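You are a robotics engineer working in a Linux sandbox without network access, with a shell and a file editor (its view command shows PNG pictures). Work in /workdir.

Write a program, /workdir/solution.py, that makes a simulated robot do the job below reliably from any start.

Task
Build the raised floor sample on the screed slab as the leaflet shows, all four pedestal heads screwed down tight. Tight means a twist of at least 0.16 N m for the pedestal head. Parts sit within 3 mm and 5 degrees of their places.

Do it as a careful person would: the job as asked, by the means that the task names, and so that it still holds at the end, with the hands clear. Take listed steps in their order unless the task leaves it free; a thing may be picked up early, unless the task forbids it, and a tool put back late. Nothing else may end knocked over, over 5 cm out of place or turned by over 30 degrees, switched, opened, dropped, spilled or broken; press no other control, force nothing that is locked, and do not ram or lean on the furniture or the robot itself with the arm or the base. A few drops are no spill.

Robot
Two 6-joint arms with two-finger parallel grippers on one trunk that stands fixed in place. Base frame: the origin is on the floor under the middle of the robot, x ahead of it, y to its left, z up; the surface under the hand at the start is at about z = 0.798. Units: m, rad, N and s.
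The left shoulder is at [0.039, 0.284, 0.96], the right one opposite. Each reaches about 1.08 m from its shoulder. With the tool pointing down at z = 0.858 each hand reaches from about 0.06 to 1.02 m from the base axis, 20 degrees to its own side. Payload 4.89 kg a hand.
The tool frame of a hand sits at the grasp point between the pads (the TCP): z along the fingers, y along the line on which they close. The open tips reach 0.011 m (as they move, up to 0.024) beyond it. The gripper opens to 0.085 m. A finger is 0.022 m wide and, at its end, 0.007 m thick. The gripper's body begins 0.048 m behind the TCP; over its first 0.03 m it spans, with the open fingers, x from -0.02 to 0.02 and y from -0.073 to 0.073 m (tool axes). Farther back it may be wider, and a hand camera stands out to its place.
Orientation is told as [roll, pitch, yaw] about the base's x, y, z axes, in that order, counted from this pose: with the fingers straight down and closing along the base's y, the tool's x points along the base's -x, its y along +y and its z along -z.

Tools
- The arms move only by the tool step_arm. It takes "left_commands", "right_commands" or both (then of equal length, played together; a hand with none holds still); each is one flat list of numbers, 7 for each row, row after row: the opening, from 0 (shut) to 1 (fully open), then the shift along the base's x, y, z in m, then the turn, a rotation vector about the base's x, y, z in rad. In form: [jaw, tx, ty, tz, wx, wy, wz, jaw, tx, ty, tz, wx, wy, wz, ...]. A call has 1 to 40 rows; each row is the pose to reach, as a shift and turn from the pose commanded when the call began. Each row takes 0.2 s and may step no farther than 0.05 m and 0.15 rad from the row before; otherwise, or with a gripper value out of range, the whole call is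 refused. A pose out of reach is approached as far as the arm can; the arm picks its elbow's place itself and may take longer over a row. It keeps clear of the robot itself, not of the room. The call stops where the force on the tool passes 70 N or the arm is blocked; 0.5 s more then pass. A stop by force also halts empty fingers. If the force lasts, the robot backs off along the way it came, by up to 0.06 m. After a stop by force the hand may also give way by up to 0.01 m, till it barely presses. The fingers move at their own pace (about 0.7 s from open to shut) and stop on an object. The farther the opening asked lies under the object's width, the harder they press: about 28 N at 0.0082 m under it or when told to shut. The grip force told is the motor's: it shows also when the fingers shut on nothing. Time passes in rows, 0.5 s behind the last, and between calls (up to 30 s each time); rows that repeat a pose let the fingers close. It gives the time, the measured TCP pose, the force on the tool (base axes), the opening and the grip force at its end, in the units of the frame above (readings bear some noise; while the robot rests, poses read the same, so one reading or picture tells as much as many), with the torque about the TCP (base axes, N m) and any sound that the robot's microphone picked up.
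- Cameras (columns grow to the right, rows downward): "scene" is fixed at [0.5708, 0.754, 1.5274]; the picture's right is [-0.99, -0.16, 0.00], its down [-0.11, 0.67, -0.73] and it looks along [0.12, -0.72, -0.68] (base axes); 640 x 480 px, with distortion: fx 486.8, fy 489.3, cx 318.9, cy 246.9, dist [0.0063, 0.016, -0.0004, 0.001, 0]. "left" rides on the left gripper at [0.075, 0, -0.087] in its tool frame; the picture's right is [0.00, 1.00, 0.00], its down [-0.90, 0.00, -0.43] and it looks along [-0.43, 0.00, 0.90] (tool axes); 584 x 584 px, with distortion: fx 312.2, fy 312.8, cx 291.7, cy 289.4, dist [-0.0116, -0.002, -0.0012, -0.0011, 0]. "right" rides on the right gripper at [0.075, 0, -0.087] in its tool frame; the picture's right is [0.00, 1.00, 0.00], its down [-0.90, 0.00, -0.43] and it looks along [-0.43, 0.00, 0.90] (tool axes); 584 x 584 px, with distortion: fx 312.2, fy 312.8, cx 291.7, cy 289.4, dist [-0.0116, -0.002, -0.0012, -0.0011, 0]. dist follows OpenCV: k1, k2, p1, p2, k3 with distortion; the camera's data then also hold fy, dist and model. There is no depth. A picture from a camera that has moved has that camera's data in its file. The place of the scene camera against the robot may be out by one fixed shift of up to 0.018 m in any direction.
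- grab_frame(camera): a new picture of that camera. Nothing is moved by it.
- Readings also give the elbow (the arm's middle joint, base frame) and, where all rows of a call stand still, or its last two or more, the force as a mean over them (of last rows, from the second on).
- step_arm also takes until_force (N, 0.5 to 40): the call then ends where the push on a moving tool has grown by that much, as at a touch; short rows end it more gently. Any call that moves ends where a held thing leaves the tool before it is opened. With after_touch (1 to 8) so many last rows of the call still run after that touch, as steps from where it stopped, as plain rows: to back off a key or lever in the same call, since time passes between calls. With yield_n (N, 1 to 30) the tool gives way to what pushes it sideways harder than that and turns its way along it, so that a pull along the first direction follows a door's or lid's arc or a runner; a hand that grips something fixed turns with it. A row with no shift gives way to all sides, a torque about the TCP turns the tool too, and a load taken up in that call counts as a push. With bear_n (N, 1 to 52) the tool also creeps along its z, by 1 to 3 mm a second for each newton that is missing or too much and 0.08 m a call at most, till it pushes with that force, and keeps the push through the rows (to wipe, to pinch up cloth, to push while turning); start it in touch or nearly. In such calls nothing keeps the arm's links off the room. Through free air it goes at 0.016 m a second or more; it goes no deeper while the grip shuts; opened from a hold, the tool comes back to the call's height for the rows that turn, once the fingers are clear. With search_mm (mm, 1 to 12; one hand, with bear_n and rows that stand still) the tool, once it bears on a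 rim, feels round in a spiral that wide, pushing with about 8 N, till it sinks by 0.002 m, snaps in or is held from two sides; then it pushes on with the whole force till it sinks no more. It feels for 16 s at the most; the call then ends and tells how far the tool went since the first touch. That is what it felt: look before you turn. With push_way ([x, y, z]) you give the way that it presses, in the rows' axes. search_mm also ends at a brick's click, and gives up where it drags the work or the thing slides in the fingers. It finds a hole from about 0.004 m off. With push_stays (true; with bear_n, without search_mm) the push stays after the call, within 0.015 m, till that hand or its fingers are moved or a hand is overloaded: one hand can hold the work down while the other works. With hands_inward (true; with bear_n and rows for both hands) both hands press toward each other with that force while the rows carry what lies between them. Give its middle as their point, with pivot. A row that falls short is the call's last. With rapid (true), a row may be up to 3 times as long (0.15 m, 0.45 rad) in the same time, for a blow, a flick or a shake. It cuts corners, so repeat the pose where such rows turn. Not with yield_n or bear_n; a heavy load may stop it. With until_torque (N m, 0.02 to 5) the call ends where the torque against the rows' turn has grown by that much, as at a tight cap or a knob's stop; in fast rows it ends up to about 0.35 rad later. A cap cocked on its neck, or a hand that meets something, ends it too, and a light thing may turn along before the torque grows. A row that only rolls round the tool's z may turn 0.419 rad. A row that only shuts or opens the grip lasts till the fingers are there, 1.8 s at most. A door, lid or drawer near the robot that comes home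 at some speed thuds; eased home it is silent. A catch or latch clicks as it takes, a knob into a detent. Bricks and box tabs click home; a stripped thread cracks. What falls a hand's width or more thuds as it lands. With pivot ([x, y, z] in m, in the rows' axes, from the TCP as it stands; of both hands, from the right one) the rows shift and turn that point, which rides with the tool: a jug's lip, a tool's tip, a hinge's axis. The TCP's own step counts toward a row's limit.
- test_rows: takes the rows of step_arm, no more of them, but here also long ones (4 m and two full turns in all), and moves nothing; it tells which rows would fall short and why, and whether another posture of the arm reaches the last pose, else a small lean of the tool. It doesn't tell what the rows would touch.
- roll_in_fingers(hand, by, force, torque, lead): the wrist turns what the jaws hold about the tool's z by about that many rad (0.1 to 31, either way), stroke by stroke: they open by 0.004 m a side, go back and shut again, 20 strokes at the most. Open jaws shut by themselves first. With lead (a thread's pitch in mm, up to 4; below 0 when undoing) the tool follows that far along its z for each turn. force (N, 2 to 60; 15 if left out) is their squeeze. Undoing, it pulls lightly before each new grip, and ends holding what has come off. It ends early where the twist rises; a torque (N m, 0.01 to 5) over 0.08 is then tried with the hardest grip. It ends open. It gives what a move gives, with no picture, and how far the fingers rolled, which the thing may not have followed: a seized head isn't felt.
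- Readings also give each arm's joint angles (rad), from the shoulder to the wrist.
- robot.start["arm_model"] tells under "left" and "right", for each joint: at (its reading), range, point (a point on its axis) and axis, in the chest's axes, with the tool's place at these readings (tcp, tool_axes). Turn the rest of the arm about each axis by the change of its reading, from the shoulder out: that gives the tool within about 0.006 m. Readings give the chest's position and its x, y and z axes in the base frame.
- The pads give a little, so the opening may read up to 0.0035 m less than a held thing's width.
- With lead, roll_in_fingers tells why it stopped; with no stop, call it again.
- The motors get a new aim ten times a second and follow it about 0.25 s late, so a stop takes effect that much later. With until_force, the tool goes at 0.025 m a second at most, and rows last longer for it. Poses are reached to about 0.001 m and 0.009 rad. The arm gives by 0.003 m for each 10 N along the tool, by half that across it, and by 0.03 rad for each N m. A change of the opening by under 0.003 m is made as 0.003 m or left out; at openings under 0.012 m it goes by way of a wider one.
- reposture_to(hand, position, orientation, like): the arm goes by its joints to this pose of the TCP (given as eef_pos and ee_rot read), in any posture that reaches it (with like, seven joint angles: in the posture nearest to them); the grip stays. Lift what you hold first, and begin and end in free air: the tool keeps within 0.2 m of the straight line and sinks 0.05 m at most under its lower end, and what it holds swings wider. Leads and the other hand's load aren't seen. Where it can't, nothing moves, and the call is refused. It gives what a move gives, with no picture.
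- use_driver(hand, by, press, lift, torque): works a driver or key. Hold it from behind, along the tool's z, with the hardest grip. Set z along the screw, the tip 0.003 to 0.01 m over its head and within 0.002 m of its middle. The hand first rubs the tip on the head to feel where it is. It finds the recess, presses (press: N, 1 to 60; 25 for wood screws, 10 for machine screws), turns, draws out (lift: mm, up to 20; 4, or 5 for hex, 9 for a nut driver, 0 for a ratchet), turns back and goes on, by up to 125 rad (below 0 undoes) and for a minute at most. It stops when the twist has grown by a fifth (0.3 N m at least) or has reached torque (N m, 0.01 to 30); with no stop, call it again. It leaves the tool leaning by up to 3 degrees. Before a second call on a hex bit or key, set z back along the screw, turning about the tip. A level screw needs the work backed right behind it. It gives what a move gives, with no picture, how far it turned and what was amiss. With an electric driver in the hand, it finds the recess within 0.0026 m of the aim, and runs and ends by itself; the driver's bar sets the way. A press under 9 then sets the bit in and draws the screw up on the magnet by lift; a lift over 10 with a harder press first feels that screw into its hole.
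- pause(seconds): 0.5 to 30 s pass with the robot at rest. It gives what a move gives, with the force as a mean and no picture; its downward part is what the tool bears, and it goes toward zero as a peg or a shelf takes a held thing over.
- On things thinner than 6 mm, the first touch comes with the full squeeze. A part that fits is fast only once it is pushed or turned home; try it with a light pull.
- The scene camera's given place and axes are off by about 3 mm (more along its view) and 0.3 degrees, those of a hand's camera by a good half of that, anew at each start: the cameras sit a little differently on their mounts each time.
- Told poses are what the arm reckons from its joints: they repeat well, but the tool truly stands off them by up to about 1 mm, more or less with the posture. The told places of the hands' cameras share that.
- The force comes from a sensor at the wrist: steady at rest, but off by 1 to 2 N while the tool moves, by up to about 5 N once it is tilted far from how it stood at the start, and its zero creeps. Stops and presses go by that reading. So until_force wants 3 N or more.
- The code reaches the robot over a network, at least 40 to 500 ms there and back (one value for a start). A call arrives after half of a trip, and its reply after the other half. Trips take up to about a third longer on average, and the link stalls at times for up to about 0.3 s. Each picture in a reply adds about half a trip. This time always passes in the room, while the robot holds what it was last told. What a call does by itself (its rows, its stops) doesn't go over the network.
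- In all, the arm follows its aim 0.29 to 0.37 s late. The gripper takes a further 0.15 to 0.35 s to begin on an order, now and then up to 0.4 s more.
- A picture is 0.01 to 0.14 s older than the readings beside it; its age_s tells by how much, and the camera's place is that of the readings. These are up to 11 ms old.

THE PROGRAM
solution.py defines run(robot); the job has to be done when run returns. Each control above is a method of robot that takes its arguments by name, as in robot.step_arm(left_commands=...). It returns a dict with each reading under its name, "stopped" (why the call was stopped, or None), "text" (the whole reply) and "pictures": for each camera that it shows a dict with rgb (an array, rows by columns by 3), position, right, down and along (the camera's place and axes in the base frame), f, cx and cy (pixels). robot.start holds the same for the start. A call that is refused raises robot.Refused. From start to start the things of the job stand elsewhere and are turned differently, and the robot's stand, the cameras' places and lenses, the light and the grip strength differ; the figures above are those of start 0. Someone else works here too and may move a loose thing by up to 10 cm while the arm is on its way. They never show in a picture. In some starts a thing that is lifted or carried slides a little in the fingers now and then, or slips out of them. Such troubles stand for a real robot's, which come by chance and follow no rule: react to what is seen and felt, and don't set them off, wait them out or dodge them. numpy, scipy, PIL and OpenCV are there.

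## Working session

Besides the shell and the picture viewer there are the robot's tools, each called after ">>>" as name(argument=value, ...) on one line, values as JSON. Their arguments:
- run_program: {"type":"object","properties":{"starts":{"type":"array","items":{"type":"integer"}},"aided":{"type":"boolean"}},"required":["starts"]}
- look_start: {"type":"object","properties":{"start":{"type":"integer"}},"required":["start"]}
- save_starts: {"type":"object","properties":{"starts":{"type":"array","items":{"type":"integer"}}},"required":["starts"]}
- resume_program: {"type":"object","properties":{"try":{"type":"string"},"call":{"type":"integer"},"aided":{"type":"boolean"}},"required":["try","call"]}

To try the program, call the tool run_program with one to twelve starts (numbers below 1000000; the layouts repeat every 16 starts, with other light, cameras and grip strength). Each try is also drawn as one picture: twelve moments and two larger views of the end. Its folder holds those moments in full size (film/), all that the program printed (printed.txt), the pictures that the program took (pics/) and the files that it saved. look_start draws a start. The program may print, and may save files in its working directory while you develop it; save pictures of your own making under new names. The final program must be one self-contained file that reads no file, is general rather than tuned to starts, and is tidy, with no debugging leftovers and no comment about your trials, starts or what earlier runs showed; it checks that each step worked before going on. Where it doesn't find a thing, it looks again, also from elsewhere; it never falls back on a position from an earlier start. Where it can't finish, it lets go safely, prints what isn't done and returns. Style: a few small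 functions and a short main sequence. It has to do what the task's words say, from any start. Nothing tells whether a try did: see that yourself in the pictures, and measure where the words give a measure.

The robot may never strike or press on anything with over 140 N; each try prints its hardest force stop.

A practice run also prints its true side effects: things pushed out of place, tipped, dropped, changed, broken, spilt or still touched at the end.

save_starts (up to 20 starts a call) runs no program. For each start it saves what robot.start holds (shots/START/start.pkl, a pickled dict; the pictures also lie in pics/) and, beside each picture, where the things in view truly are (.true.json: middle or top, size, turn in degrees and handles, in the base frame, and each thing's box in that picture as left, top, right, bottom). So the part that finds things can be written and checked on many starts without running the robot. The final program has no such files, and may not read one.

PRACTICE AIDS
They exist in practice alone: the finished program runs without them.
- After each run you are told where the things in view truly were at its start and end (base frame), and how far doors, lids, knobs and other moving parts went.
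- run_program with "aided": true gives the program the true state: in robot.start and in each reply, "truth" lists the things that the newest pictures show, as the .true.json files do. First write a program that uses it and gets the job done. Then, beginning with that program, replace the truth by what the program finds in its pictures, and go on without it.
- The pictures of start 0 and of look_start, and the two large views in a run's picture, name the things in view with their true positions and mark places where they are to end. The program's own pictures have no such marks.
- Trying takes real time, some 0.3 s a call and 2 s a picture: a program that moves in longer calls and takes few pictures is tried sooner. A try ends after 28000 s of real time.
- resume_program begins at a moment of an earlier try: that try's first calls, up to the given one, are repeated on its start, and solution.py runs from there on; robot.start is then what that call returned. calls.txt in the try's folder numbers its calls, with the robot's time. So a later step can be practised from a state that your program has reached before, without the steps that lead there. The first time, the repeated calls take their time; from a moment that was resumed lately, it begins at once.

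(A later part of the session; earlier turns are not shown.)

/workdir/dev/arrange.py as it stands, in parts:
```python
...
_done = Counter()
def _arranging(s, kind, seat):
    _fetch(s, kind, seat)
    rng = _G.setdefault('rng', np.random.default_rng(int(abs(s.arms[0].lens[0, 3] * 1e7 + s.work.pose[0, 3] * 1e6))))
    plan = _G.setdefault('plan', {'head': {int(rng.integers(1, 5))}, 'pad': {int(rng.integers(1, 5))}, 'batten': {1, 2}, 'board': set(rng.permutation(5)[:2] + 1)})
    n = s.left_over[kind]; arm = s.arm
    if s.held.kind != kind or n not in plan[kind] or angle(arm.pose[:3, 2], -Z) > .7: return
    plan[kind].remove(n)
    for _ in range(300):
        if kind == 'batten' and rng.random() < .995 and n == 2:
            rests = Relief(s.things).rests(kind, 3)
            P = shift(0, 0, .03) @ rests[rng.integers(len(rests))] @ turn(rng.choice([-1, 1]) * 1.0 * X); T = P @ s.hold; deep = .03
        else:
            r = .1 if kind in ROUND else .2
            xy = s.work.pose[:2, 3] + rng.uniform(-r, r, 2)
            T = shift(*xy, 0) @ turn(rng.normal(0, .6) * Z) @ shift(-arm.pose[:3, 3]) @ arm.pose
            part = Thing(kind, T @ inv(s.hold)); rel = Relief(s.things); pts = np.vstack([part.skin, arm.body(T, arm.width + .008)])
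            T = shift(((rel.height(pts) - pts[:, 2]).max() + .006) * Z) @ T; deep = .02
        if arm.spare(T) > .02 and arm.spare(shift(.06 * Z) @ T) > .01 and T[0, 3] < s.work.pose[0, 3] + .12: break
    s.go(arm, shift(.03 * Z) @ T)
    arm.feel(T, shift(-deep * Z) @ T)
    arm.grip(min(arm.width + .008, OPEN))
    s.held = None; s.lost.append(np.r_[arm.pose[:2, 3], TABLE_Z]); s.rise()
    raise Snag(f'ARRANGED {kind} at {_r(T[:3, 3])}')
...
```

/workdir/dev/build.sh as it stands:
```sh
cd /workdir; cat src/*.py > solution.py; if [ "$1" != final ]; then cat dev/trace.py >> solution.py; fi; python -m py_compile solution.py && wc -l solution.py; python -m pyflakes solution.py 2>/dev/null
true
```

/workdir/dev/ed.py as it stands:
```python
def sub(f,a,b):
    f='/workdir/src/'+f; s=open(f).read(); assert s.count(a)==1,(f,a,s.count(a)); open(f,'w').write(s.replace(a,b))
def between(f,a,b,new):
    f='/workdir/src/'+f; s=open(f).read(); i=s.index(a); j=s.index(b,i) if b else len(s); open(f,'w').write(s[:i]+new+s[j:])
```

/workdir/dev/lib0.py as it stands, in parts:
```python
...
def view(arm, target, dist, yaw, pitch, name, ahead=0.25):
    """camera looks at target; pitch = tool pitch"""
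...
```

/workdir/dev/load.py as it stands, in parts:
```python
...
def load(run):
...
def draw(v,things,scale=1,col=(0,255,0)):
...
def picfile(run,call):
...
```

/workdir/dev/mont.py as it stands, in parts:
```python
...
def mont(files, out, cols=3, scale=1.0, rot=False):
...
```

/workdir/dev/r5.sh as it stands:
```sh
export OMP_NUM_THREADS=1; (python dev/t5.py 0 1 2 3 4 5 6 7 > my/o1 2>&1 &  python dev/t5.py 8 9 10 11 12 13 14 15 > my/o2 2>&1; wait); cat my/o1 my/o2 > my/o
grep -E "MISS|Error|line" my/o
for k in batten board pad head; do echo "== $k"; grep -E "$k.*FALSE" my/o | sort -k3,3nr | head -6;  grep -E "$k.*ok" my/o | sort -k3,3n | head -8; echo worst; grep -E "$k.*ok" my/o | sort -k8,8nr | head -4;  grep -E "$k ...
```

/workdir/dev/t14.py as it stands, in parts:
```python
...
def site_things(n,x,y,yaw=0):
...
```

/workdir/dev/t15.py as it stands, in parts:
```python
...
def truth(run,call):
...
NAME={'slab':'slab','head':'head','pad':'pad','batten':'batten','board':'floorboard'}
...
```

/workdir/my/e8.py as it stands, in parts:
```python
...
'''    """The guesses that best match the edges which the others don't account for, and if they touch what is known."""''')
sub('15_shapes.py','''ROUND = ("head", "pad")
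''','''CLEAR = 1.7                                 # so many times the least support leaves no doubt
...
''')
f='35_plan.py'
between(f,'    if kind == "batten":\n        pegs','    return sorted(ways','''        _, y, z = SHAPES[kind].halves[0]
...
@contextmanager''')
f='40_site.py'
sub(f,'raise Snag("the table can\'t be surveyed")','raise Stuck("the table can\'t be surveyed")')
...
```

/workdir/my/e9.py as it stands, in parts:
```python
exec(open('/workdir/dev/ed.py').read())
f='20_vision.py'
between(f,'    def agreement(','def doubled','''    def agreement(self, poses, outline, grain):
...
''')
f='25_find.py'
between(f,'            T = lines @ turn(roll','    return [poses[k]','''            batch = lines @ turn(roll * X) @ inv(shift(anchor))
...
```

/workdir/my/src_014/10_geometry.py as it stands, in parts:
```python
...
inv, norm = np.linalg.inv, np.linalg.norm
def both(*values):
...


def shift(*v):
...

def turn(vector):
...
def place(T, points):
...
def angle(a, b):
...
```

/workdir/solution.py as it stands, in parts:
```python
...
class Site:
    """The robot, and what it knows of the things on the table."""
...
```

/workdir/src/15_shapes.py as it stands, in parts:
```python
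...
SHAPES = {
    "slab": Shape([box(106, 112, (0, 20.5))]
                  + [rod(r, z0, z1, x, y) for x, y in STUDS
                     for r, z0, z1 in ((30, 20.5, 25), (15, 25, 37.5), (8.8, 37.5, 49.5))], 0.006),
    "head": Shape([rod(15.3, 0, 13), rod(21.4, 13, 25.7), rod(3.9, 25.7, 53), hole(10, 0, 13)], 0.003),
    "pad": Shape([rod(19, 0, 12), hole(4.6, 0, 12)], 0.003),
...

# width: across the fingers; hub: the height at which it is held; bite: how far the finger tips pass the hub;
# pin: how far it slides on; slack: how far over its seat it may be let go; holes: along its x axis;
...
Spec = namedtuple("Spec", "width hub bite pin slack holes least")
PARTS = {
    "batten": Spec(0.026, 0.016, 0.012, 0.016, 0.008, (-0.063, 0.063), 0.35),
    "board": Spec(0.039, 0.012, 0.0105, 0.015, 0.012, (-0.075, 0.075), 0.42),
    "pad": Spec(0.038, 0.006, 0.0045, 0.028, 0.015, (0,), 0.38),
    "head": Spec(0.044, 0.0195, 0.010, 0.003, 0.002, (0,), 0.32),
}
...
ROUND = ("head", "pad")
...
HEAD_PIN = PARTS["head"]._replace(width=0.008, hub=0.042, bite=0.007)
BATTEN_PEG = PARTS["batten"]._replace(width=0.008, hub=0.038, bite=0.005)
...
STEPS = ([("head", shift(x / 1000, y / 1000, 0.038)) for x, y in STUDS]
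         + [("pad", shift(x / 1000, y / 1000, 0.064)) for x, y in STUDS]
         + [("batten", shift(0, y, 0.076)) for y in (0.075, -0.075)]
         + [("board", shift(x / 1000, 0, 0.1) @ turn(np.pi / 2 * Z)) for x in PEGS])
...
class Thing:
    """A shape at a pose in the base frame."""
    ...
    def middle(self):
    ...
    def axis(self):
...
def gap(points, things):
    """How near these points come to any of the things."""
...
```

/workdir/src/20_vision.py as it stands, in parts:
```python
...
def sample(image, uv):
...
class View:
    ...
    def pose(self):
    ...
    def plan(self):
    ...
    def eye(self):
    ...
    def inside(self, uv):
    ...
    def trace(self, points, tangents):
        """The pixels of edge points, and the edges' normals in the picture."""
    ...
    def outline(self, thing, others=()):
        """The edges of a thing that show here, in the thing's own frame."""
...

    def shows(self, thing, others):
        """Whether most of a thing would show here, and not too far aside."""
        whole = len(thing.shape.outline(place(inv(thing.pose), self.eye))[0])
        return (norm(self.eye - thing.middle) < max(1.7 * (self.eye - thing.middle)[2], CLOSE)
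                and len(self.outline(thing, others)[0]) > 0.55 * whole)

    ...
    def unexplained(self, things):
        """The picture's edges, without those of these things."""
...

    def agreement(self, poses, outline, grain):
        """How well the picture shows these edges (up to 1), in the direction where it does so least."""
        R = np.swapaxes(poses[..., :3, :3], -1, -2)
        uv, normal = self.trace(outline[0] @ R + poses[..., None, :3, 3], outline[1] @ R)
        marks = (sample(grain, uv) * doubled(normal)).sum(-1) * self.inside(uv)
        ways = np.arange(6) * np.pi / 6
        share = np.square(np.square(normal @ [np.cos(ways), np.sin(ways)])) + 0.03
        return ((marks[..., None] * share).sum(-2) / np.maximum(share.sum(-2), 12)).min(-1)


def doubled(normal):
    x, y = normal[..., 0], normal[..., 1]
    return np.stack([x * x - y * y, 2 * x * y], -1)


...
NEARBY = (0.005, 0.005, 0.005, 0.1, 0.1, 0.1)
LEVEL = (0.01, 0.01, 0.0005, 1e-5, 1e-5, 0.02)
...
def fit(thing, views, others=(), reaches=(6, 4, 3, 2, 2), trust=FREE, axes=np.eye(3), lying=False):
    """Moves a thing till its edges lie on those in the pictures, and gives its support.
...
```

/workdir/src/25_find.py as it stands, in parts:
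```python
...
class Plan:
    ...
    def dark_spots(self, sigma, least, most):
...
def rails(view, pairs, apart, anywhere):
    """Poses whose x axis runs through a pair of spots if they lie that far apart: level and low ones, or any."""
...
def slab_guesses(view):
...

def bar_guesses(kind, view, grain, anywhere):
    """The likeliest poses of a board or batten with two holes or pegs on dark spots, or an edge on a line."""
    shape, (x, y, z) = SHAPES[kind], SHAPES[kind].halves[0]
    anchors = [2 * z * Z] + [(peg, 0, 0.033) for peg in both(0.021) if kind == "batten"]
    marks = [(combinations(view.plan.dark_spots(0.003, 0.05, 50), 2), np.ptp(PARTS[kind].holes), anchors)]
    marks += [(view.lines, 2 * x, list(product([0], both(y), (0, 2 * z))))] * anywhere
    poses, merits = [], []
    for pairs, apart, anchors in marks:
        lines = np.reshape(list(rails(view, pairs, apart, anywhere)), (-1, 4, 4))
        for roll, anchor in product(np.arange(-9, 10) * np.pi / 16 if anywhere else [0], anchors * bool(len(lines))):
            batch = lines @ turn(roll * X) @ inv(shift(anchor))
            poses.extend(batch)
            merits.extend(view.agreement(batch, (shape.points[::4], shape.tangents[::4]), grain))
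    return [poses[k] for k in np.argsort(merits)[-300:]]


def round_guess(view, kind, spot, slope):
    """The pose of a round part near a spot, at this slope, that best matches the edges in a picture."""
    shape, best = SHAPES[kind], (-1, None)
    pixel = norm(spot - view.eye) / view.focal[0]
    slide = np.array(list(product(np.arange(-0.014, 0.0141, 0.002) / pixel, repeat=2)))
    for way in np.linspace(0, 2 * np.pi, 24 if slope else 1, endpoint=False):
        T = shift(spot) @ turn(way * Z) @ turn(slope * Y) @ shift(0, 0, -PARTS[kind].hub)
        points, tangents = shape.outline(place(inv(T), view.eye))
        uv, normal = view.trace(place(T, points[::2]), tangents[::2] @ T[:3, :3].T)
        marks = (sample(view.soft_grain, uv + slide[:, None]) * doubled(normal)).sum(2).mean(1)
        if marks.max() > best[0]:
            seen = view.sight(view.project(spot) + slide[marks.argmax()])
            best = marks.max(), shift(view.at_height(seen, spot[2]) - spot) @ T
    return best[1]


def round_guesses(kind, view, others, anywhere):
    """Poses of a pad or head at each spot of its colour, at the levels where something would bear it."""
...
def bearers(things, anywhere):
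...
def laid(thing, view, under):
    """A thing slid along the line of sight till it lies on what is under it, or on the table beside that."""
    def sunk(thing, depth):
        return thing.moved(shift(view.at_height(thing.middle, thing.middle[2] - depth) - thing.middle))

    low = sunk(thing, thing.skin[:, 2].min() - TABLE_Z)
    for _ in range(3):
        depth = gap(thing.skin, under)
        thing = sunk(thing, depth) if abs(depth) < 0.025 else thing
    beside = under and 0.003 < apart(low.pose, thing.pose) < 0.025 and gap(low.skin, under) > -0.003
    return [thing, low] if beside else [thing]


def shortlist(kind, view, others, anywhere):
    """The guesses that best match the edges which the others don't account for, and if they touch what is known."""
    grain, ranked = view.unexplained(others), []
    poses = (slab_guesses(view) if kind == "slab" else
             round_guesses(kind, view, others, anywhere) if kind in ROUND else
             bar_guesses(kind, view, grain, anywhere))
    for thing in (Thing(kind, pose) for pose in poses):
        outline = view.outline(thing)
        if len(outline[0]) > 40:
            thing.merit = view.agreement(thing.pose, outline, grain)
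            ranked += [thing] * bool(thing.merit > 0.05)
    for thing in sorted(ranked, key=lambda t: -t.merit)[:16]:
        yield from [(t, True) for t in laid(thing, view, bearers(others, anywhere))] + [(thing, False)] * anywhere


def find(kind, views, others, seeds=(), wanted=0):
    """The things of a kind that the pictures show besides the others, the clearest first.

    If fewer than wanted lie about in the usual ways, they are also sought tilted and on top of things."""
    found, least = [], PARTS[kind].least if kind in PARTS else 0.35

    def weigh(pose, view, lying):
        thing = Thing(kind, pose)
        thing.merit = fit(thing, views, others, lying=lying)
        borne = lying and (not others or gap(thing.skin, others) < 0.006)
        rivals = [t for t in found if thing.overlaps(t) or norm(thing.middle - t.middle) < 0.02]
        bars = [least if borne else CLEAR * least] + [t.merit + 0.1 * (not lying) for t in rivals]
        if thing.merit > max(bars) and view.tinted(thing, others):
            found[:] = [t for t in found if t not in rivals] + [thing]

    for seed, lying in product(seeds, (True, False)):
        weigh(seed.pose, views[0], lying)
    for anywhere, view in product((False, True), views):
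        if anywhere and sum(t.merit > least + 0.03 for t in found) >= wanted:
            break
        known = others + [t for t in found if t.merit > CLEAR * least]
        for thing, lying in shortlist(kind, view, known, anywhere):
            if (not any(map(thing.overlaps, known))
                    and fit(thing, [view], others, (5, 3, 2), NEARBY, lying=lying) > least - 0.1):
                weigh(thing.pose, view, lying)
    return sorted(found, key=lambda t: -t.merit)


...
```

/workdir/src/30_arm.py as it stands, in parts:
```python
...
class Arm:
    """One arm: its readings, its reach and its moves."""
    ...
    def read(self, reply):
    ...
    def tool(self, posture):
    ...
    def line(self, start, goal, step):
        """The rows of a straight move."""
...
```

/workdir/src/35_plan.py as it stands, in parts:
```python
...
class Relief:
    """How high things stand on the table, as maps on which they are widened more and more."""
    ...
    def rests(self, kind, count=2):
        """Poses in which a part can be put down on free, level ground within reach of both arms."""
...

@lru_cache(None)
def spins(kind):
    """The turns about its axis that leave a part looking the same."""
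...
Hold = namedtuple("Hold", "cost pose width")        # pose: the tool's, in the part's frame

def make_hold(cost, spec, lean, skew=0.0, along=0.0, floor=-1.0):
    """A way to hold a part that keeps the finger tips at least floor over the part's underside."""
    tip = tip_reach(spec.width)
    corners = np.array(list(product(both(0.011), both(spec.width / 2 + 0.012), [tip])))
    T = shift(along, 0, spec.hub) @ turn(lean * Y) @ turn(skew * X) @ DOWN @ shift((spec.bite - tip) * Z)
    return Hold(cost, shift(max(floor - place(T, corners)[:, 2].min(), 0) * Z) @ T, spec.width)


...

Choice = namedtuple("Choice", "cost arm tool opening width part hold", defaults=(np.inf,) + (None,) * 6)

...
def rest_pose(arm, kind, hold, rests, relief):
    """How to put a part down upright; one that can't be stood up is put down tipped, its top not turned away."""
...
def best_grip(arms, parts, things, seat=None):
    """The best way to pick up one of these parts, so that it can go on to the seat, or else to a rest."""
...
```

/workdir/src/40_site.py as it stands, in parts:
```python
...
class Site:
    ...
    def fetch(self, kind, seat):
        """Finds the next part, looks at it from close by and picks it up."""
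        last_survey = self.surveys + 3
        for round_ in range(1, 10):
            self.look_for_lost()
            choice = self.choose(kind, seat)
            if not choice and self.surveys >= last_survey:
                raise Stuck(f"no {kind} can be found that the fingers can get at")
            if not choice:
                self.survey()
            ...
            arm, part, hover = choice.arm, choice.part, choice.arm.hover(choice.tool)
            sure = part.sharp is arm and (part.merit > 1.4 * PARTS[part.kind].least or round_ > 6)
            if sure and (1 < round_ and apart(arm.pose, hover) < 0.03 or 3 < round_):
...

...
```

```bash
cd /workdir; cat > my/t.py <<'EOF'
exec(open('/workdir/dev/t15.py').read())
ims=[]
for run,c,n,x,y,kind in (('013_start60',340,12,.65,.1,'board'),('015_start72',352,9,.603,.152,'batten'),('015_start75',373,9,.752,.05,'batten')):
    v=pic(picfile(run,c),.085); th=site_things(n,x,y,0); fit(th[0],[v],trust=LEVEL)
    T=[np.array(t['centre']) for t in truth(run,c) if NAME[kind] in t['name']]
    g=v.unexplained(th); P=bar_guesses(kind,v,g,True)[::-1]
    e=[min(norm(Thing(kind,p).middle-q) for q in T) for p in P]
    print(c,[(k,round(x*1000)) for k,x in enumerate(e) if x<.02][:8])
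    for s,l in list(shortlist(kind,v,th,True))[:40:4]: print('  ',s.middle.round(3),l,round(np.degrees(angle(s.axis,Z))),round(v.agreement(s.pose,v.outline(s),g),2),round(fit(s,[v],th,(5,3,2),NEARBY,lying=l),2),round(gap(s.skin,th),3),round(gap(s.middle,th[3:]),3))
    ims.append(draw(v,[Thing(kind,p) for p in P[:100:10]]+find(kind,[v],th,wanted=1)))
mont(ims,'my/m1.png',3,1,True)
EOF
python my/t.py
```

```text
340 [(25, 4), (48, 4), (59, 5), (66, 16), (78, 14), (80, 4), (104, 2), (105, 14)]
   [ 0.827 -0.332  0.878] True 101 0.6 0.67 0.053 0.113
   [ 0.828 -0.336  0.877] True 90 0.59 0.66 0.053 0.11
   [ 0.829 -0.34   0.875] True 79 0.57 0.65 0.052 0.106
   [ 0.83  -0.341  0.875] True 34 0.53 0.6 0.048 0.105
   [ 0.828 -0.337  0.877] True 45 0.51 0.56 0.05 0.108
   [ 0.825 -0.326  0.878] True 79 0.49 0.61 0.048 0.112
   [ 0.802 -0.289  0.898] True 68 0.47 0.57 0.069 0.151
   [ 0.832 -0.346  0.869] True 13 0.43 0.51 0.042 0.096
352 [(2, 4), (3, 10), (59, 1), (131, 14), (184, 5)]
   [0.853 0.35  0.927] True 101 0.35 0.41 -0.025 0.052
   [0.853 0.35  0.927] True 101 0.34 0.38 -0.026 0.051
   [0.973 0.428 0.824] True 101 0.12 0.09 -0.041 -0.011
   [0.931 0.282 0.866] True 101 0.19 0.23 -0.068 -0.028
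   [0.996 0.029 0.814] True 79 0.11 0.19 -0.031 -0.017
   [0.996 0.028 0.814] True 79 0.11 0.19 -0.031 -0.017
   [0.897 0.374 0.91 ] True 101 0.18 0.21 -0.049 0.004
   [0.898 0.375 0.909] True 101 0.17 0.19 -0.048 0.003
373 [(2, 9), (3, 18), (4, 10), (5, 16), (7, 17), (9, 15), (10, 15), (11, 7)]
   [0.902 0.214 0.872] True 50 0.41 0.46 0.0 0.116
   [0.931 0.201 0.842] True 45 0.21 0.29 -0.0 0.071
   [0.937 0.2   0.83 ] True 45 0.18 0.26 -0.0 0.075
   [0.939 0.204 0.83 ] True 45 0.17 0.29 -0.0 0.071
   [0.926 0.204 0.842] True 45 0.22 0.28 -0.0 0.077
   [0.915 0.2   0.856] True 45 0.09 0.13 0.026 0.1
   [0.719 0.191 0.923] True 80 0.05 -0.25 0.025 0.305
```

View /workdir/my/m1.png

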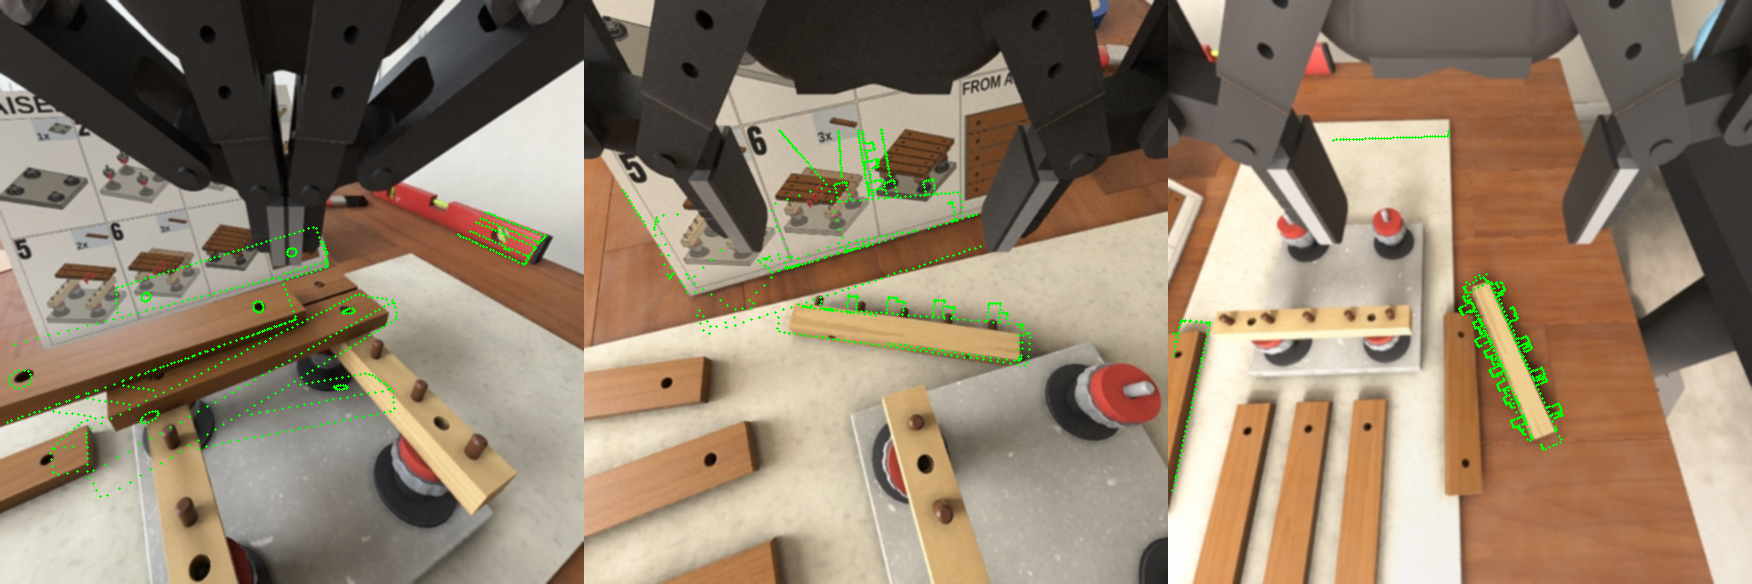

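```bash
cd /workdir; cat > my/e10.py <<'EOF'
exec(open('/workdir/dev/ed.py').read())
f='25_find.py'
between(f,'def shortlist','def find(','''def shortlist(kind, view, others, anywhere):
    """The guesses that best match the edges which the others don't account for, a few for each place."""
    grain, best = view.unexplained(others), []
    poses = (slab_guesses(view) if kind == "slab" else
             round_guesses(kind, view, others, anywhere) if kind in ROUND else
             bar_guesses(kind, view, grain, anywhere))
    guesses = [t for t in (Thing(kind, pose) for pose in poses) if view.shows(t, [], 0.4)]
    for thing in guesses:
        thing.merit = view.agreement(thing.pose, view.outline(thing), grain)
    for thing in sorted(guesses, key=lambda t: -t.merit):
        if len(best) < 16 and thing.merit > 0.05 and sum(norm(t.middle - thing.middle) < 0.03 for t in best) < 5:
            best.append(thing)
    return best


''')
sub(f,'''            batch = lines @ turn(roll * X) @ inv(shift(anchor))
''','''            batch = lines @ turn(roll * X) @ inv(shift(anchor))
''')
sub(f,'''        lines = np.reshape(list(rails(view, pairs, apart, anywhere)), (-1, 4, 4))
''','''        lines = np.array([T for T in rails(view, pairs, apart, anywhere) if 0 < gap(T[:3, 3], others) < 0.08])
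''')
sub(f,'def bar_guesses(kind, view, grain, anywhere)','def bar_guesses(kind, view, grain, others, anywhere)')
sub(f,'bar_guesses(kind, view, grain, anywhere))','bar_guesses(kind, view, grain, others, anywhere))')
sub(f,'''        for thing, lying in shortlist(kind, view, known, anywhere):
            if (not any(map(thing.overlaps, known))
                    and fit(thing, [view], others, (5, 3, 2), NEARBY, lying=lying) > least - 0.1):
                weigh(thing.pose, view, lying)
''','''        for guess in shortlist(kind, view, known, anywhere):
            for thing in laid(guess, view, bearers(known, anywhere)) + [guess] * anywhere:
                if (not any(map(thing.overlaps, known))
                        and fit(thing, [view], others, (5, 3, 2), NEARBY, lying=thing is not guess) > least - 0.1):
                    weigh(thing.pose, view, thing is not guess)
''')
sub(f,'''        thing = sunk(thing, depth) if abs(depth) < 0.025 else thing
''','''        thing = sunk(thing, depth if abs(depth) < 0.025 else 0)
''')
f='20_vision.py'
sub(f,'''    def shows(self, thing, others):
        """Whether most of a thing would show here, and not too far aside."""''','''    def shows(self, thing, others, share=0.55):
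        """Whether enough of a thing would show here, and not too far aside."""''')
sub(f,'> 0.55 * whole','> share * whole')
EOF
python my/e10.py; python dev/t15.py
```

```text
013_start60 338 [(16, 0.43, 9)] 3.9
013_start60 340 [(3, 0.77, 0)] 3.1
013_start60 342 [(2, 0.86, 0)] 3.1
013_start60 344 [] 3.5
013_start60 346 [(3, 0.77, 1)] 3.6
015_start71 386 [(3, 0.6, 90)] 9.4
015_start71 388 [(2, 0.64, 89)] 10.0
015_start71 390 [(4, 0.59, 93)] 8.7
015_start72 352 [] 6.1
015_start75 349 [(3, 0.68, 16)] 6.5
015_start75 351 [(3, 0.7, 16)] 3.5
015_start75 353 [(3, 0.71, 16)] 7.8
015_start75 355 [(8, 0.4, 0)] 1.7
015_start75 357 [(3, 0.75, 16)] 4.3
015_start75 369 [] 6.2
015_start75 371 [] 4.7
015_start75 373 [(216, 0.49, 52)] 4.7
```

```bash
cd /workdir; cat > my/t.py <<'EOF'
exec(open('/workdir/dev/t15.py').read())
ims=[]
for run,c,n,x,y,kind in (('015_start72',352,9,.603,.152,'batten'),('015_start75',373,9,.752,.05,'batten')):
    v=pic(picfile(run,c),.085); th=site_things(n,x,y,0); fit(th[0],[v],trust=LEVEL)
    T=[np.array(t['centre']) for t in truth(run,c) if NAME[kind] in t['name']]
    g=v.unexplained(th); P=bar_guesses(kind,v,g,th,True)[::-1]
    e=[min(norm(Thing(kind,p).middle-q) for q in T) for p in P]; G=[]
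    for k,x in [(k,x) for k,x in enumerate(e) if x<.02][:7]:
        s=Thing(kind,P[k]); G.append(Thing(kind,P[k])); print(k,round(x*1000),s.axis.round(2),v.shows(s,[],.4),round(v.agreement(s.pose,v.outline(s),g),2),round(fit(s,[v],th,(5,3,2),NEARBY),2),round(fit(s,[v],th),2))
    ims.append(draw(v,G[:2],2)[300:900,200:900])
mont(ims,'my/m1.png',3,1,True)
EOF
python my/t.py
```

```text
2 4 [ 0.86 -0.35  0.38] True 0.01 0.21 0.19
3 10 [ 0.87 -0.34  0.37] True -0.03 -0.04 0.22
19 1 [ 0.85 -0.36  0.38] True 0.09 0.22 0.27
46 14 [ 0.85 -0.38  0.37] True -0.08 -0.05 -0.01
59 5 [ 0.85 -0.37  0.38] True -0.04 -0.0 0.23
114 4 [ 0.85 -0.36  0.38] True 0.0 0.09 0.02
130 19 [-0.92  0.36 -0.19] True -0.15 -0.12 -0.09
2 9 [-0.94 -0.29  0.19] True -0.16 -0.15 -0.15
3 18 [ 0.94  0.29 -0.19] True -0.13 -0.08 -0.09
4 10 [-0.94 -0.29  0.19] True -0.16 -0.15 -0.15
5 16 [-0.93 -0.31  0.19] True -0.23 -0.28 -0.11
7 17 [ 0.94  0.29 -0.19] True -0.14 -0.07 -0.04
9 15 [-0.94 -0.29  0.19] True -0.26 -0.24 -0.23
10 15 [-0.93 -0.31  0.19] True -0.24 -0.28 -0.01
```

View /workdir/my/m1.png

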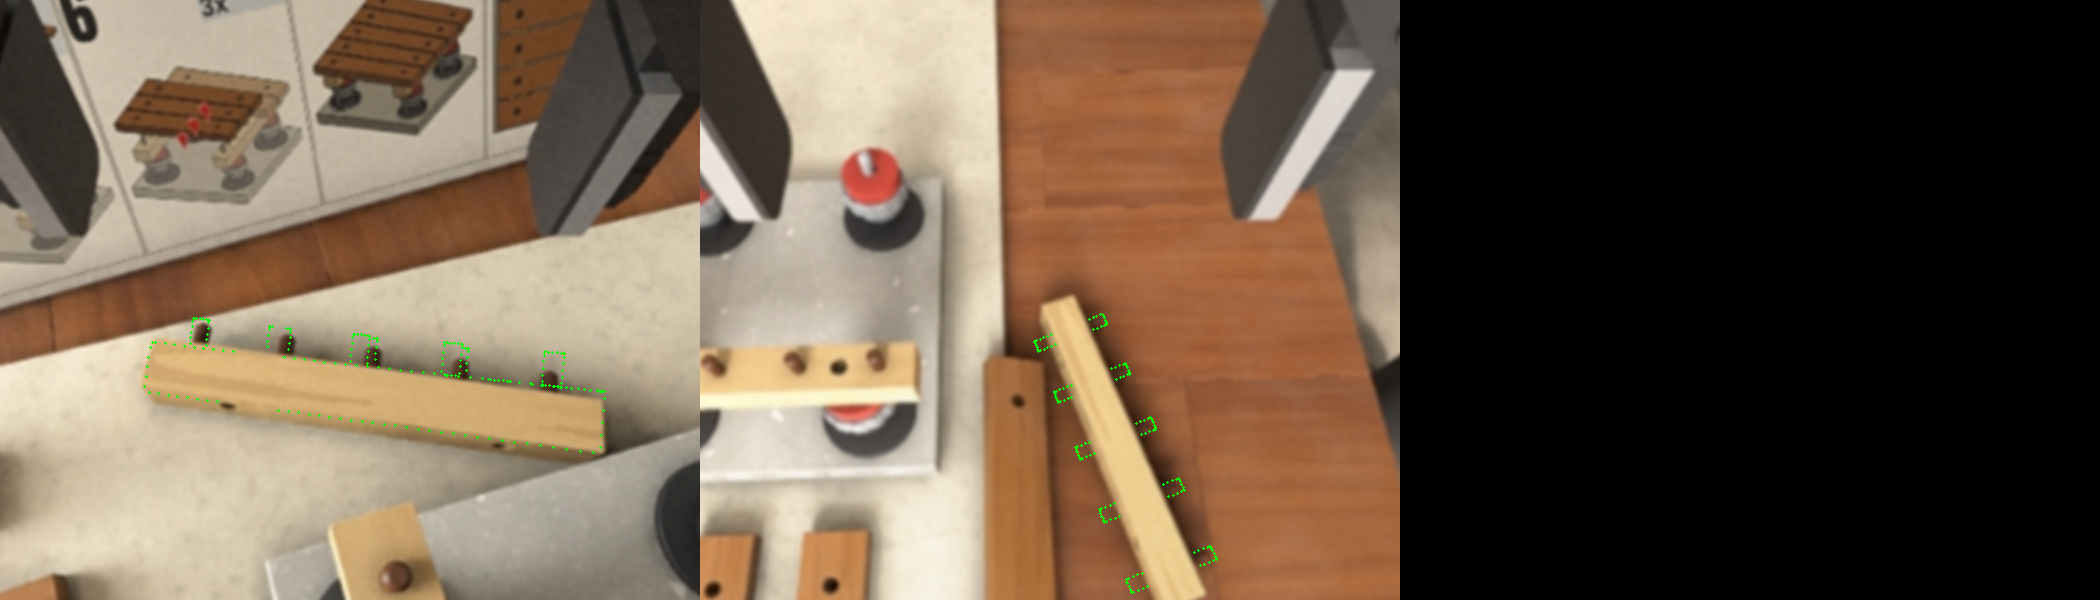

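```bash
cd /workdir; cat > my/e11.py <<'EOF'
exec(open('/workdir/dev/ed.py').read())
f='20_vision.py'
between(f,'    def agreement(','def doubled','''    def marks(self, poses, outline, grain):
        """How well the picture's grain runs with each edge point (up to 1), and the edges' normals."""
        R = np.swapaxes(poses[..., :3, :3], -1, -2)
        uv, normal = self.trace(outline[0] @ R + poses[..., None, :3, 3], outline[1] @ R)
        return (sample(grain, uv) * doubled(normal)).sum(-1) * self.inside(uv), normal

    def agreement(self, pose, outline, grain):
        """How well the picture shows these edges, in the direction where it does so least."""
        marks, normal = self.marks(pose, outline, grain)
        ways = np.arange(6) * np.pi / 6
        share = (normal @ [np.cos(ways), np.sin(ways)]) ** 4 + 0.03
        return (marks @ share / np.maximum(share.sum(0), 12)).min()


''')
f='25_find.py'
between(f,'def bar_guesses','def round_guess(','''def bar_guesses(kind, view, grain, others, anywhere):
    """The likeliest poses of a board or batten with two holes or pegs on dark spots, or an edge on a line."""
    shape, (x, y, z) = SHAPES[kind], SHAPES[kind].halves[0]
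    anchors = [2 * z * Z] + [(peg, 0, 0.033) for peg in both(0.021) if kind == "batten"]
    signs = [(combinations(view.plan.dark_spots(0.003, 0.05, 50), 2), np.ptp(PARTS[kind].holes), anchors)]
    if anywhere:
        signs.append((view.lines, 2 * x, list(product([0], both(y), (0, 2 * z)))))
    rolls, guesses = np.arange(-9, 10) * np.pi / 16 if anywhere else [0], []
    for pairs, apart, anchors in signs:
        settings = np.array([turn(roll * X) @ inv(shift(anchor)) for roll, anchor in product(rolls, anchors)])
        for rail in rails(view, pairs, apart, anywhere):
            if 0 < gap(rail[:3, 3], others) < 0.08:
                marks = view.marks(rail @ settings, (shape.points[::5], shape.tangents[::5]), grain)[0].mean(1)
                guesses += [(marks[k], rail @ settings[k]) for k in np.argsort(marks)[-6:]]
    return [pose for _, pose in sorted(guesses, key=lambda guess: -guess[0])[:400]]


''')
EOF
python my/e11.py; python dev/t15.py
```

```text
013_start60 338 [] 3.5
013_start60 340 [(3, 0.77, 0)] 3.1
013_start60 342 [(2, 0.86, 0)] 3.5
013_start60 344 [] 3.4
013_start60 346 [(3, 0.77, 1)] 3.4
015_start71 386 [(3, 0.6, 90)] 8.0
015_start71 388 [(2, 0.64, 89)] 7.4
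015_start71 390 [(4, 0.58, 91)] 6.4
015_start72 352 [(3, 0.64, 90)] 5.0
015_start75 349 [(3, 0.68, 16)] 5.1
015_start75 351 [(3, 0.7, 16)] 2.8
015_start75 353 [(3, 0.71, 16)] 5.5
015_start75 355 [(8, 0.4, 0)] 1.5
015_start75 357 [(3, 0.75, 16)] 3.7
015_start75 369 [] 4.9
015_start75 371 [] 3.8
015_start75 373 [] 3.8
```

```bash
cd /workdir; for k in head pad batten board; do echo $k $(cat runs/01[345]*/log.txt | grep "] look" | grep -o "'$k 0\.[0-9]*" | cut -d' ' -f2 | sort -n | awk '{a[NR]=$1} END{print NR, a[1],a[2],a[3],a[4],a[5],a[6],a[int(NR*.03)],a[int(NR*.1)],a[int(NR*.5)]}'); done;  cat runs/01[345]*/log.txt | grep "] find_held" | awk '{print $4}' | sort -n | head -12 | tr '\n' ' '
```

```text
head 193 0.33 0.33 0.34 0.35 0.35 0.37 0.35 0.46 0.61
pad 192 0.40 0.52 0.53 0.56 0.62 0.64 0.62 0.78 0.88
batten 66 0.42 0.53 0.53 0.57 0.58 0.58 0.42 0.58 0.73
board 98 0.43 0.43 0.51 0.59 0.59 0.67 0.43 0.82 0.91
0.15 0.24 0.35 0.38 0.39 0.39 0.41 0.41 0.42 0.44 0.44 0.45 
```

```bash
cd /workdir; cat > my/e12.py <<'EOF'
exec(open('/workdir/dev/ed.py').read())
f='15_shapes.py'
between(f,'# width: across','ROUND = ','''Spec = namedtuple("Spec", [
    "width",        # across the fingers
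    "hub",          # the height at which it is held
    "bite",         # how far the finger tips pass the hub
    "pin",          # how far it slides on
    "slack",        # how far over its seat it may be let go
    "holes",        # their places along its x axis
    "least",        # the support in pictures that shows it is there
    "fair",         # the support that shows how it lies
])
PARTS = {
    "batten": Spec(0.026, 0.016, 0.012, 0.016, 0.008, (-0.063, 0.063), 0.35, 0.5),
    "board": Spec(0.039, 0.012, 0.0105, 0.015, 0.012, (-0.075, 0.075), 0.42, 0.6),
    "pad": Spec(0.038, 0.006, 0.0045, 0.028, 0.015, (0,), 0.38, 0.5),
    "head": Spec(0.044, 0.0195, 0.010, 0.003, 0.002, (0,), 0.32, 0.35),
}
CLEAR = 1.7                                 # so many times the least support leaves no doubt
''')
sub('25_find.py','if anywhere and sum(t.merit > least + 0.03 for t in found) >= wanted:','if anywhere and (not wanted or sum(t.merit > PARTS[kind].fair for t in found) >= wanted):')
sub('40_site.py','part.merit > 1.4 * PARTS[part.kind].least or','part.merit > PARTS[part.kind].fair or')
EOF
python my/e12.py; grep -E "find_held 0\.[0-3]" runs/01[345]*/log.txt | cut -c1-190; grep -A1 -E "\] look.*'head 0\.3[0-9]'\]" runs/01[345]*/log.txt | grep choose | cut -c6-200 | head
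```

```text
runs/013_start65/log.txt:[174 t615] find_held 0.24 in tool [-5.6, -0.5, 13.0] axis [ 0.22  0.02 -0.98] w 0.0444 err [-0.1, 1.5, 3.5] tilt 57/90 (0.3s)
runs/013_start65/log.txt:[176 t619] find_held 0.35 in tool [-4.2, -1.7, 17.4] axis [ 0.62 -0.03 -0.78] w 0.0444 err [1.4, 0.8, -2.0] tilt 26/36 (0.4s)
runs/014_start68/log.txt:[195 t761] find_held 0.15 in tool [0.0, 0.0, 18.4] axis [ 0.  0. -1.] w 0.0236 err [0.6, 0.8, 59.2] tilt 0/0 (0.2s)
runs/015_start73/log.txt:[200 t773] find_held 0.39 in tool [-5.8, 0.5, 21.1] axis [ 0.87 -0.   -0.5 ] w 0.0079 err [-5.9, -5.6, -0.4] tilt 101/90 (0.2s)
runs/015_start76/log.txt:[68 t150] find_held 0.39 in tool [3.2, 0.3, 6.3] axis [ 0.72 -0.   -0.69] w 0.0437 err [1.0, 0.4, -0.3] tilt 90/90 (0.3s)
runs/015_start76/log.txt:[378 t1129] find_held 0.38 in tool [-6.2, 0.5, 29.1] axis [ 0.14  0.01 -0.99] w 0.0344 err [10.3, 4.5, 47.2] tilt 8/1 (0.2s)
013_start65/log.txt-[64 t146] choose head right cost 5.0 at [961.8, -271.0, 827.4] tilt 91 lean 39 slant 0.00 open 0.060 hold [9.6, 0.0, 26.9]  err [0.8, -0.0, -1.6] tilt 91/90 (0.4s)
014_start70/log.txt-[138 t487] choose head right cost 5.0 at [490.6, -175.6, 819.3] tilt 90 lean 37 slant -0.00 open 0.060 hold [9.6, 0.0, 26.9]  err [0.6, 1.4, -0.7] tilt 90/90 (1.4s)
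015_start71/log.txt-[218 t761] choose head left cost 5.1 at [767.6, 97.6, 841.2] tilt 89 lean 44 slant 0.00 open 0.060 hold [-8.5, 0.0, 28.0]  err [0.6, 6.6, 7.2] tilt 89/109 (0.8s)
015_start73/log.txt-[145 t546] choose head right cost 7.1 at [631.0, 71.5, 848.2] tilt 90 lean 40 slant 0.00 open 0.024 hold [-13.4, 0.0, 53.2]  err [2.0, 0.5, -1.8] tilt 90/90 (1.2s)
015_start75/log.txt-[63 t143] choose head left cost 5.4 at [952.8, -94.7, 828.3] tilt 90 lean 45 slant -0.00 open 0.060 hold [8.5, 0.0, 28.0]  err [1.8, -0.7, -0.7] tilt 90/90 (0.5s)
015_start76/log.txt-[218 t748] choose head left cost 0.6 at [626.5, 279.7, 831.7] tilt 61 lean 39 slant -0.00 open 0.060 hold [-4.6, 0.0, 30.7]  err [0.5, 0.7, -1.3] tilt 61/58 (0.4s)
```

```bash
cd /workdir; time bash dev/r5.sh 2>&1 | grep -v " ok "; grep "mat" my/o | awk '{print $NF}' | tr '\n' ' '; for k in batten board pad head; do grep -E "$k.*ok" my/o | sort -k3,3n | head -1; done
```

```text
== batten
worst
7s 7s 5s 5s 6s 5s 7s 7s 6s 5s 6s 8s 6s 7s 5s 6s 
== board
worst
3s 3s 3s 3s 3s 3s 3s 3s 2s 2s 3s 3s 2s 3s 3s 3s 
== pad
worst
1s 1s 1s 1s 1s 1s 1s 1s 1s 1s 1s 1s 1s 1s 1s 1s 
== head
worst
18s 17s 16s 15s 15s 12s 16s 19s 15s 16s 15s 15s 16s 18s 19s 18s 
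[np.float64(0.57)] [np.float64(0.58)] [np.float64(0.58)] [np.float64(0.52)] [np.float64(0.55)] [np.float64(0.56)] [np.float64(0.6)] [np.float64(0.59)] [np.float64(0.48)] [np.float64(0.55)] [np.float64(0.6)] [np.float64(0.57)] [np.float64(0.54)] [np.float64(0.57)] [np.float64(0.55)] [np.float64(0.58)]   11 batten 0.55 n=0 gap -0.5  ok 1.9mm 1deg
  0 board 0.63 n=0 gap -0.3  ok 0.7mm 0deg
  2 pad 0.61 n=0 gap -0.5  ok 1.3mm -0deg
  9 head 0.35 n=0 gap -0.6  ok 2.3mm -0deg
real	4m0.865s
user	7m48.909s
sys	0m0.987s
```

```bash
cd /workdir; cat > dev/t16.py <<'EOF'
exec(open('/workdir/dev/t15.py').read())
class FR:
    def __init__(s,k): s.start=pickle.load(open(f'/workdir/shots/{k%16}/start.pkl','rb'))
def arms_of(k):
    A=[Arm(FR(k),s) for s in('left','right')]
    for a in A: a.pose=a.home
    return A
def show(c,t0): print('  ',c.arm and (c.arm.side,round(c.cost,1),'lean',round(np.degrees(angle(c.tool[:3,2],-Z))),'slant',c.tool[2,1].round(2),'w',round(c.width,3),c.hold[:3,3].round(3)),round(time.time()-t0,1))
if sys.argv[0].endswith('t16.py'):
  for run,c,n,x,y,k in (('015_start71',390,9,.802,-.05,71),('015_start72',352,9,.603,.152,72)):
    v=pic(picfile(run,c),.085); th=site_things(n,x,y,0); p=find('batten',[v],th,wanted=1)[0]; A=arms_of(k); print(run)
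    for i in range(3):
        t0=time.time(); c=best_grip(A,[p],th+[p],th[0].pose@STEPS[n][1]); show(c,t0)
        if not c.arm: break
        rel=Relief(th); r=rest_pose(c.arm,'batten',c.hold,rel.rests('batten',4),rel); p=Thing('batten',r.tool@inv(c.hold)); print('    ->',p.middle.round(3),p.axis.round(2))
  th=site_things(11,.7,0,0); A=arms_of(0)
  for roll in (.4,.7,1.0,1.3,np.pi/2,-np.pi/2):
    T=turn(np.pi/2*Z)@turn(roll*X); p=Thing('board',shift(.65,.3,.807-place(T,SHAPES['board'].skin)[:,2].min())@T); print('board',roll)
    t0=time.time(); c=best_grip(A,[p],th+[p],th[0].pose@STEPS[11][1]); show(c,t0)
    if c.arm: rel=Relief(th); r=rest_pose(c.arm,'board',c.hold,rel.rests('board',4),rel); p=Thing('board',r.tool@inv(c.hold)); print('    ->',p.middle.round(3),p.axis.round(2))
EOF
python dev/t16.py
```

```text
015_start71
   None 0.2
015_start72
   ('left', np.float64(12.6), 'lean', 20, 'slant', np.float64(0.0), 'w', 0.008, array([-0.   , -0.018,  0.045])) 0.1
    -> [ 0.62  -0.139  0.82 ] [-0. -1.  0.]
   ('right', np.float64(9.3), 'lean', 40, 'slant', np.float64(0.0), 'w', 0.008, array([0.   , 0.015, 0.051])) 0.2
    -> [0.38  0.    0.817] [-0.  0.  1.]
   ('left', np.float64(1.3), 'lean', 0, 'slant', np.float64(0.0), 'w', 0.026, array([0.   , 0.   , 0.028])) 0.3
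    -> [ 0.62  -0.04   0.826] [0. 0. 1.]
board 0.4
   ('left', np.float64(2.8), 'lean', 23, 'slant', np.float64(0.39), 'w', 0.039, array([0.  , 0.  , 0.03])) 0.7
    -> [ 0.46  -0.16   0.805] [0. 0. 1.]
board 0.7
   ('left', np.float64(6.5), 'lean', 32, 'slant', np.float64(-0.52), 'w', 0.039, array([ 0.   , -0.002,  0.029])) 1.6
    -> [ 0.46  -0.16   0.805] [-0.  0.  1.]
board 1.0
   ('left', np.float64(17.5), 'lean', 33, 'slant', np.float64(0.54), 'w', np.float64(0.015), array([ 0.021, -0.033,  0.008])) 0.4
    -> [0.454 0.    0.818] [-0.78  0.    0.62]
board 1.3
   ('left', np.float64(16.2), 'lean', 16, 'slant', np.float64(0.27), 'w', np.float64(0.015), array([ 0.021, -0.033,  0.008])) 0.1
    -> [0.454 0.    0.818] [-0.78  0.    0.62]
board 1.5707963267948966
   ('left', np.float64(15.8), 'lean', 0, 'slant', np.float64(0.0), 'w', np.float64(0.015), array([ 0.021, -0.033,  0.008])) 0.1
    -> [0.454 0.    0.818] [-0.78  0.    0.62]
board -1.5707963267948966
   ('left', np.float64(15.8), 'lean', 0, 'slant', np.float64(0.0), 'w', np.float64(0.015), array([ 0.021, -0.033,  0.008])) 0.1
    -> [0.454 0.    0.818] [-0.78  0.    0.62]
```

```bash
cd /workdir; cat > my/e13.py <<'EOF'
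exec(open('/workdir/dev/ed.py').read())
f='35_plan.py'
between(f,'@lru_cache(None)\ndef holds','Choice = namedtuple','''def head_holds(spec):
    return ([make_hold(0, spec, lean) for lean in np.radians(np.arange(-150, 151, 7.5))]
            + [make_hold(2, HEAD_PIN, lean) for lean in np.radians(both(*range(30, 91, 10)))])


def pad_holds(spec):
    return [make_hold(min(6 * lean ** 2, 3) + 250 * (floor - 0.0015), spec, lean, floor=floor)
            for lean in both(0, 0.13, 0.26, 0.4, 0.55, 1.0, 1.4) for floor in (0.0015, 0.003, 0.0045)]


def bar_holds(spec, half):
    """A board or batten is held across its width; one that lies on its side, across its thickness."""
    upright = [make_hold(10 * lean ** 2 + 600 * along ** 2 + 100 * skew ** 2 + 60 * high,
                         spec, lean, skew, along, spec.hub - spec.bite + high)
               for lean in both(0, 0.1, 0.2, 0.35) for along in both(0, 0.02, 0.04)
               for skew, high in [(0, 0.006)] + [(skew, 0) for skew in both(0, 0.08, 0.15, 0.22)]]
    edge = spec._replace(width=2 * half[2], hub=half[1], bite=0.011)
    return upright + [make_hold(4 + 10 * lean ** 2 + 600 * along ** 2, edge, lean, along=along,
                                frame=shift(half[2] * Z) @ turn(roll * X))
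                      for lean in both(0, 0.2, 0.35) for along in both(0.021, 0.063) for roll in both(np.pi / 2)]


def peg_holds():
    return [make_hold(3, BATTEN_PEG, lean, floor=0.0255, frame=turn(np.pi / 2 * Z))
            for lean in np.radians(both(50, 60, 70))]


@lru_cache(None)
def holds(kind):
    """The ways to hold a part, the best first."""
    spec = PARTS[kind]
    ways = (head_holds(spec) if kind == "head" else
            pad_holds(spec) if kind == "pad" else
            bar_holds(spec, SHAPES[kind].halves[0]) + (peg_holds() if kind == "batten" else []))
    return sorted(ways, key=lambda hold: hold.cost)


''')
sub(f,'along=0.0, floor=-1.0):','along=0.0, floor=-1.0, frame=np.eye(4)):')
sub(f,'return Hold(cost, shift(max(floor','return Hold(cost, frame @ shift(max(floor')
EOF
python my/e13.py; python dev/t16.py | head -12
```

```text
015_start71
   ('right', np.float64(15.9), 'lean', 4, 'slant', np.float64(-0.05), 'w', np.float64(0.024), array([ 0.063, -0.026,  0.012])) 0.3
    -> [0.521 0.08  0.811] [-1.  0.  0.]
   ('left', np.float64(9.4), 'lean', 30, 'slant', np.float64(0.0), 'w', 0.008, array([0.   , 0.017, 0.048])) 0.2
    -> [ 0.54  -0.16   0.817] [ 0. -0.  1.]
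   ('right', np.float64(1.3), 'lean', 0, 'slant', np.float64(-0.0), 'w', 0.026, array([0.   , 0.   , 0.028])) 0.3
    -> [0.54  0.08  0.817] [0. 0. 1.]
015_start72
   ('left', np.float64(12.6), 'lean', 20, 'slant', np.float64(0.0), 'w', 0.008, array([-0.   , -0.018,  0.045])) 0.2
    -> [ 0.62  -0.139  0.82 ] [-0. -1.  0.]
   ('right', np.float64(9.3), 'lean', 40, 'slant', np.float64(0.0), 'w', 0.008, array([0.   , 0.015, 0.051])) 0.2
    -> [0.38  0.    0.817] [-0.  0.  1.]
```

```bash
cd /workdir; python - <<'EOF'
s=open('dev/arrange.py').read()
s=s.replace("rng.random() < .995 and n == 2","False")
s=s.replace("{'head': {int(rng.integers(1, 5))}, 'pad': {int(rng.integers(1, 5))}, 'batten': {1, 2}, 'board': set(rng.permutation(5)[:2] + 1)}","{'head': set(rng.permutation(4)[:2] + 1), 'pad': set(rng.permutation(4)[:2] + 1), 'batten': {1, 2}, 'board': set(rng.permutation(5)[:3] + 1)}")
s+='''
_inspect = Site.inspect
def _pretend(s, kind, seat, enough):
    h = _inspect(s, kind, seat, enough)
    if h is not None and kind != 'head' and s.left_over[kind] == 2 and not _done[kind]:
        _done[kind] += 1; return .004
    return h
Site.inspect = _pretend
'''
open('dev/arrange.py','w').write(s)
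EOF
bash dev/build.sh; cat dev/arrange.py >> solution.py; python -c "import solution"; rm -f log.txt truths.pkl
```

```text
1552 solution.py
```

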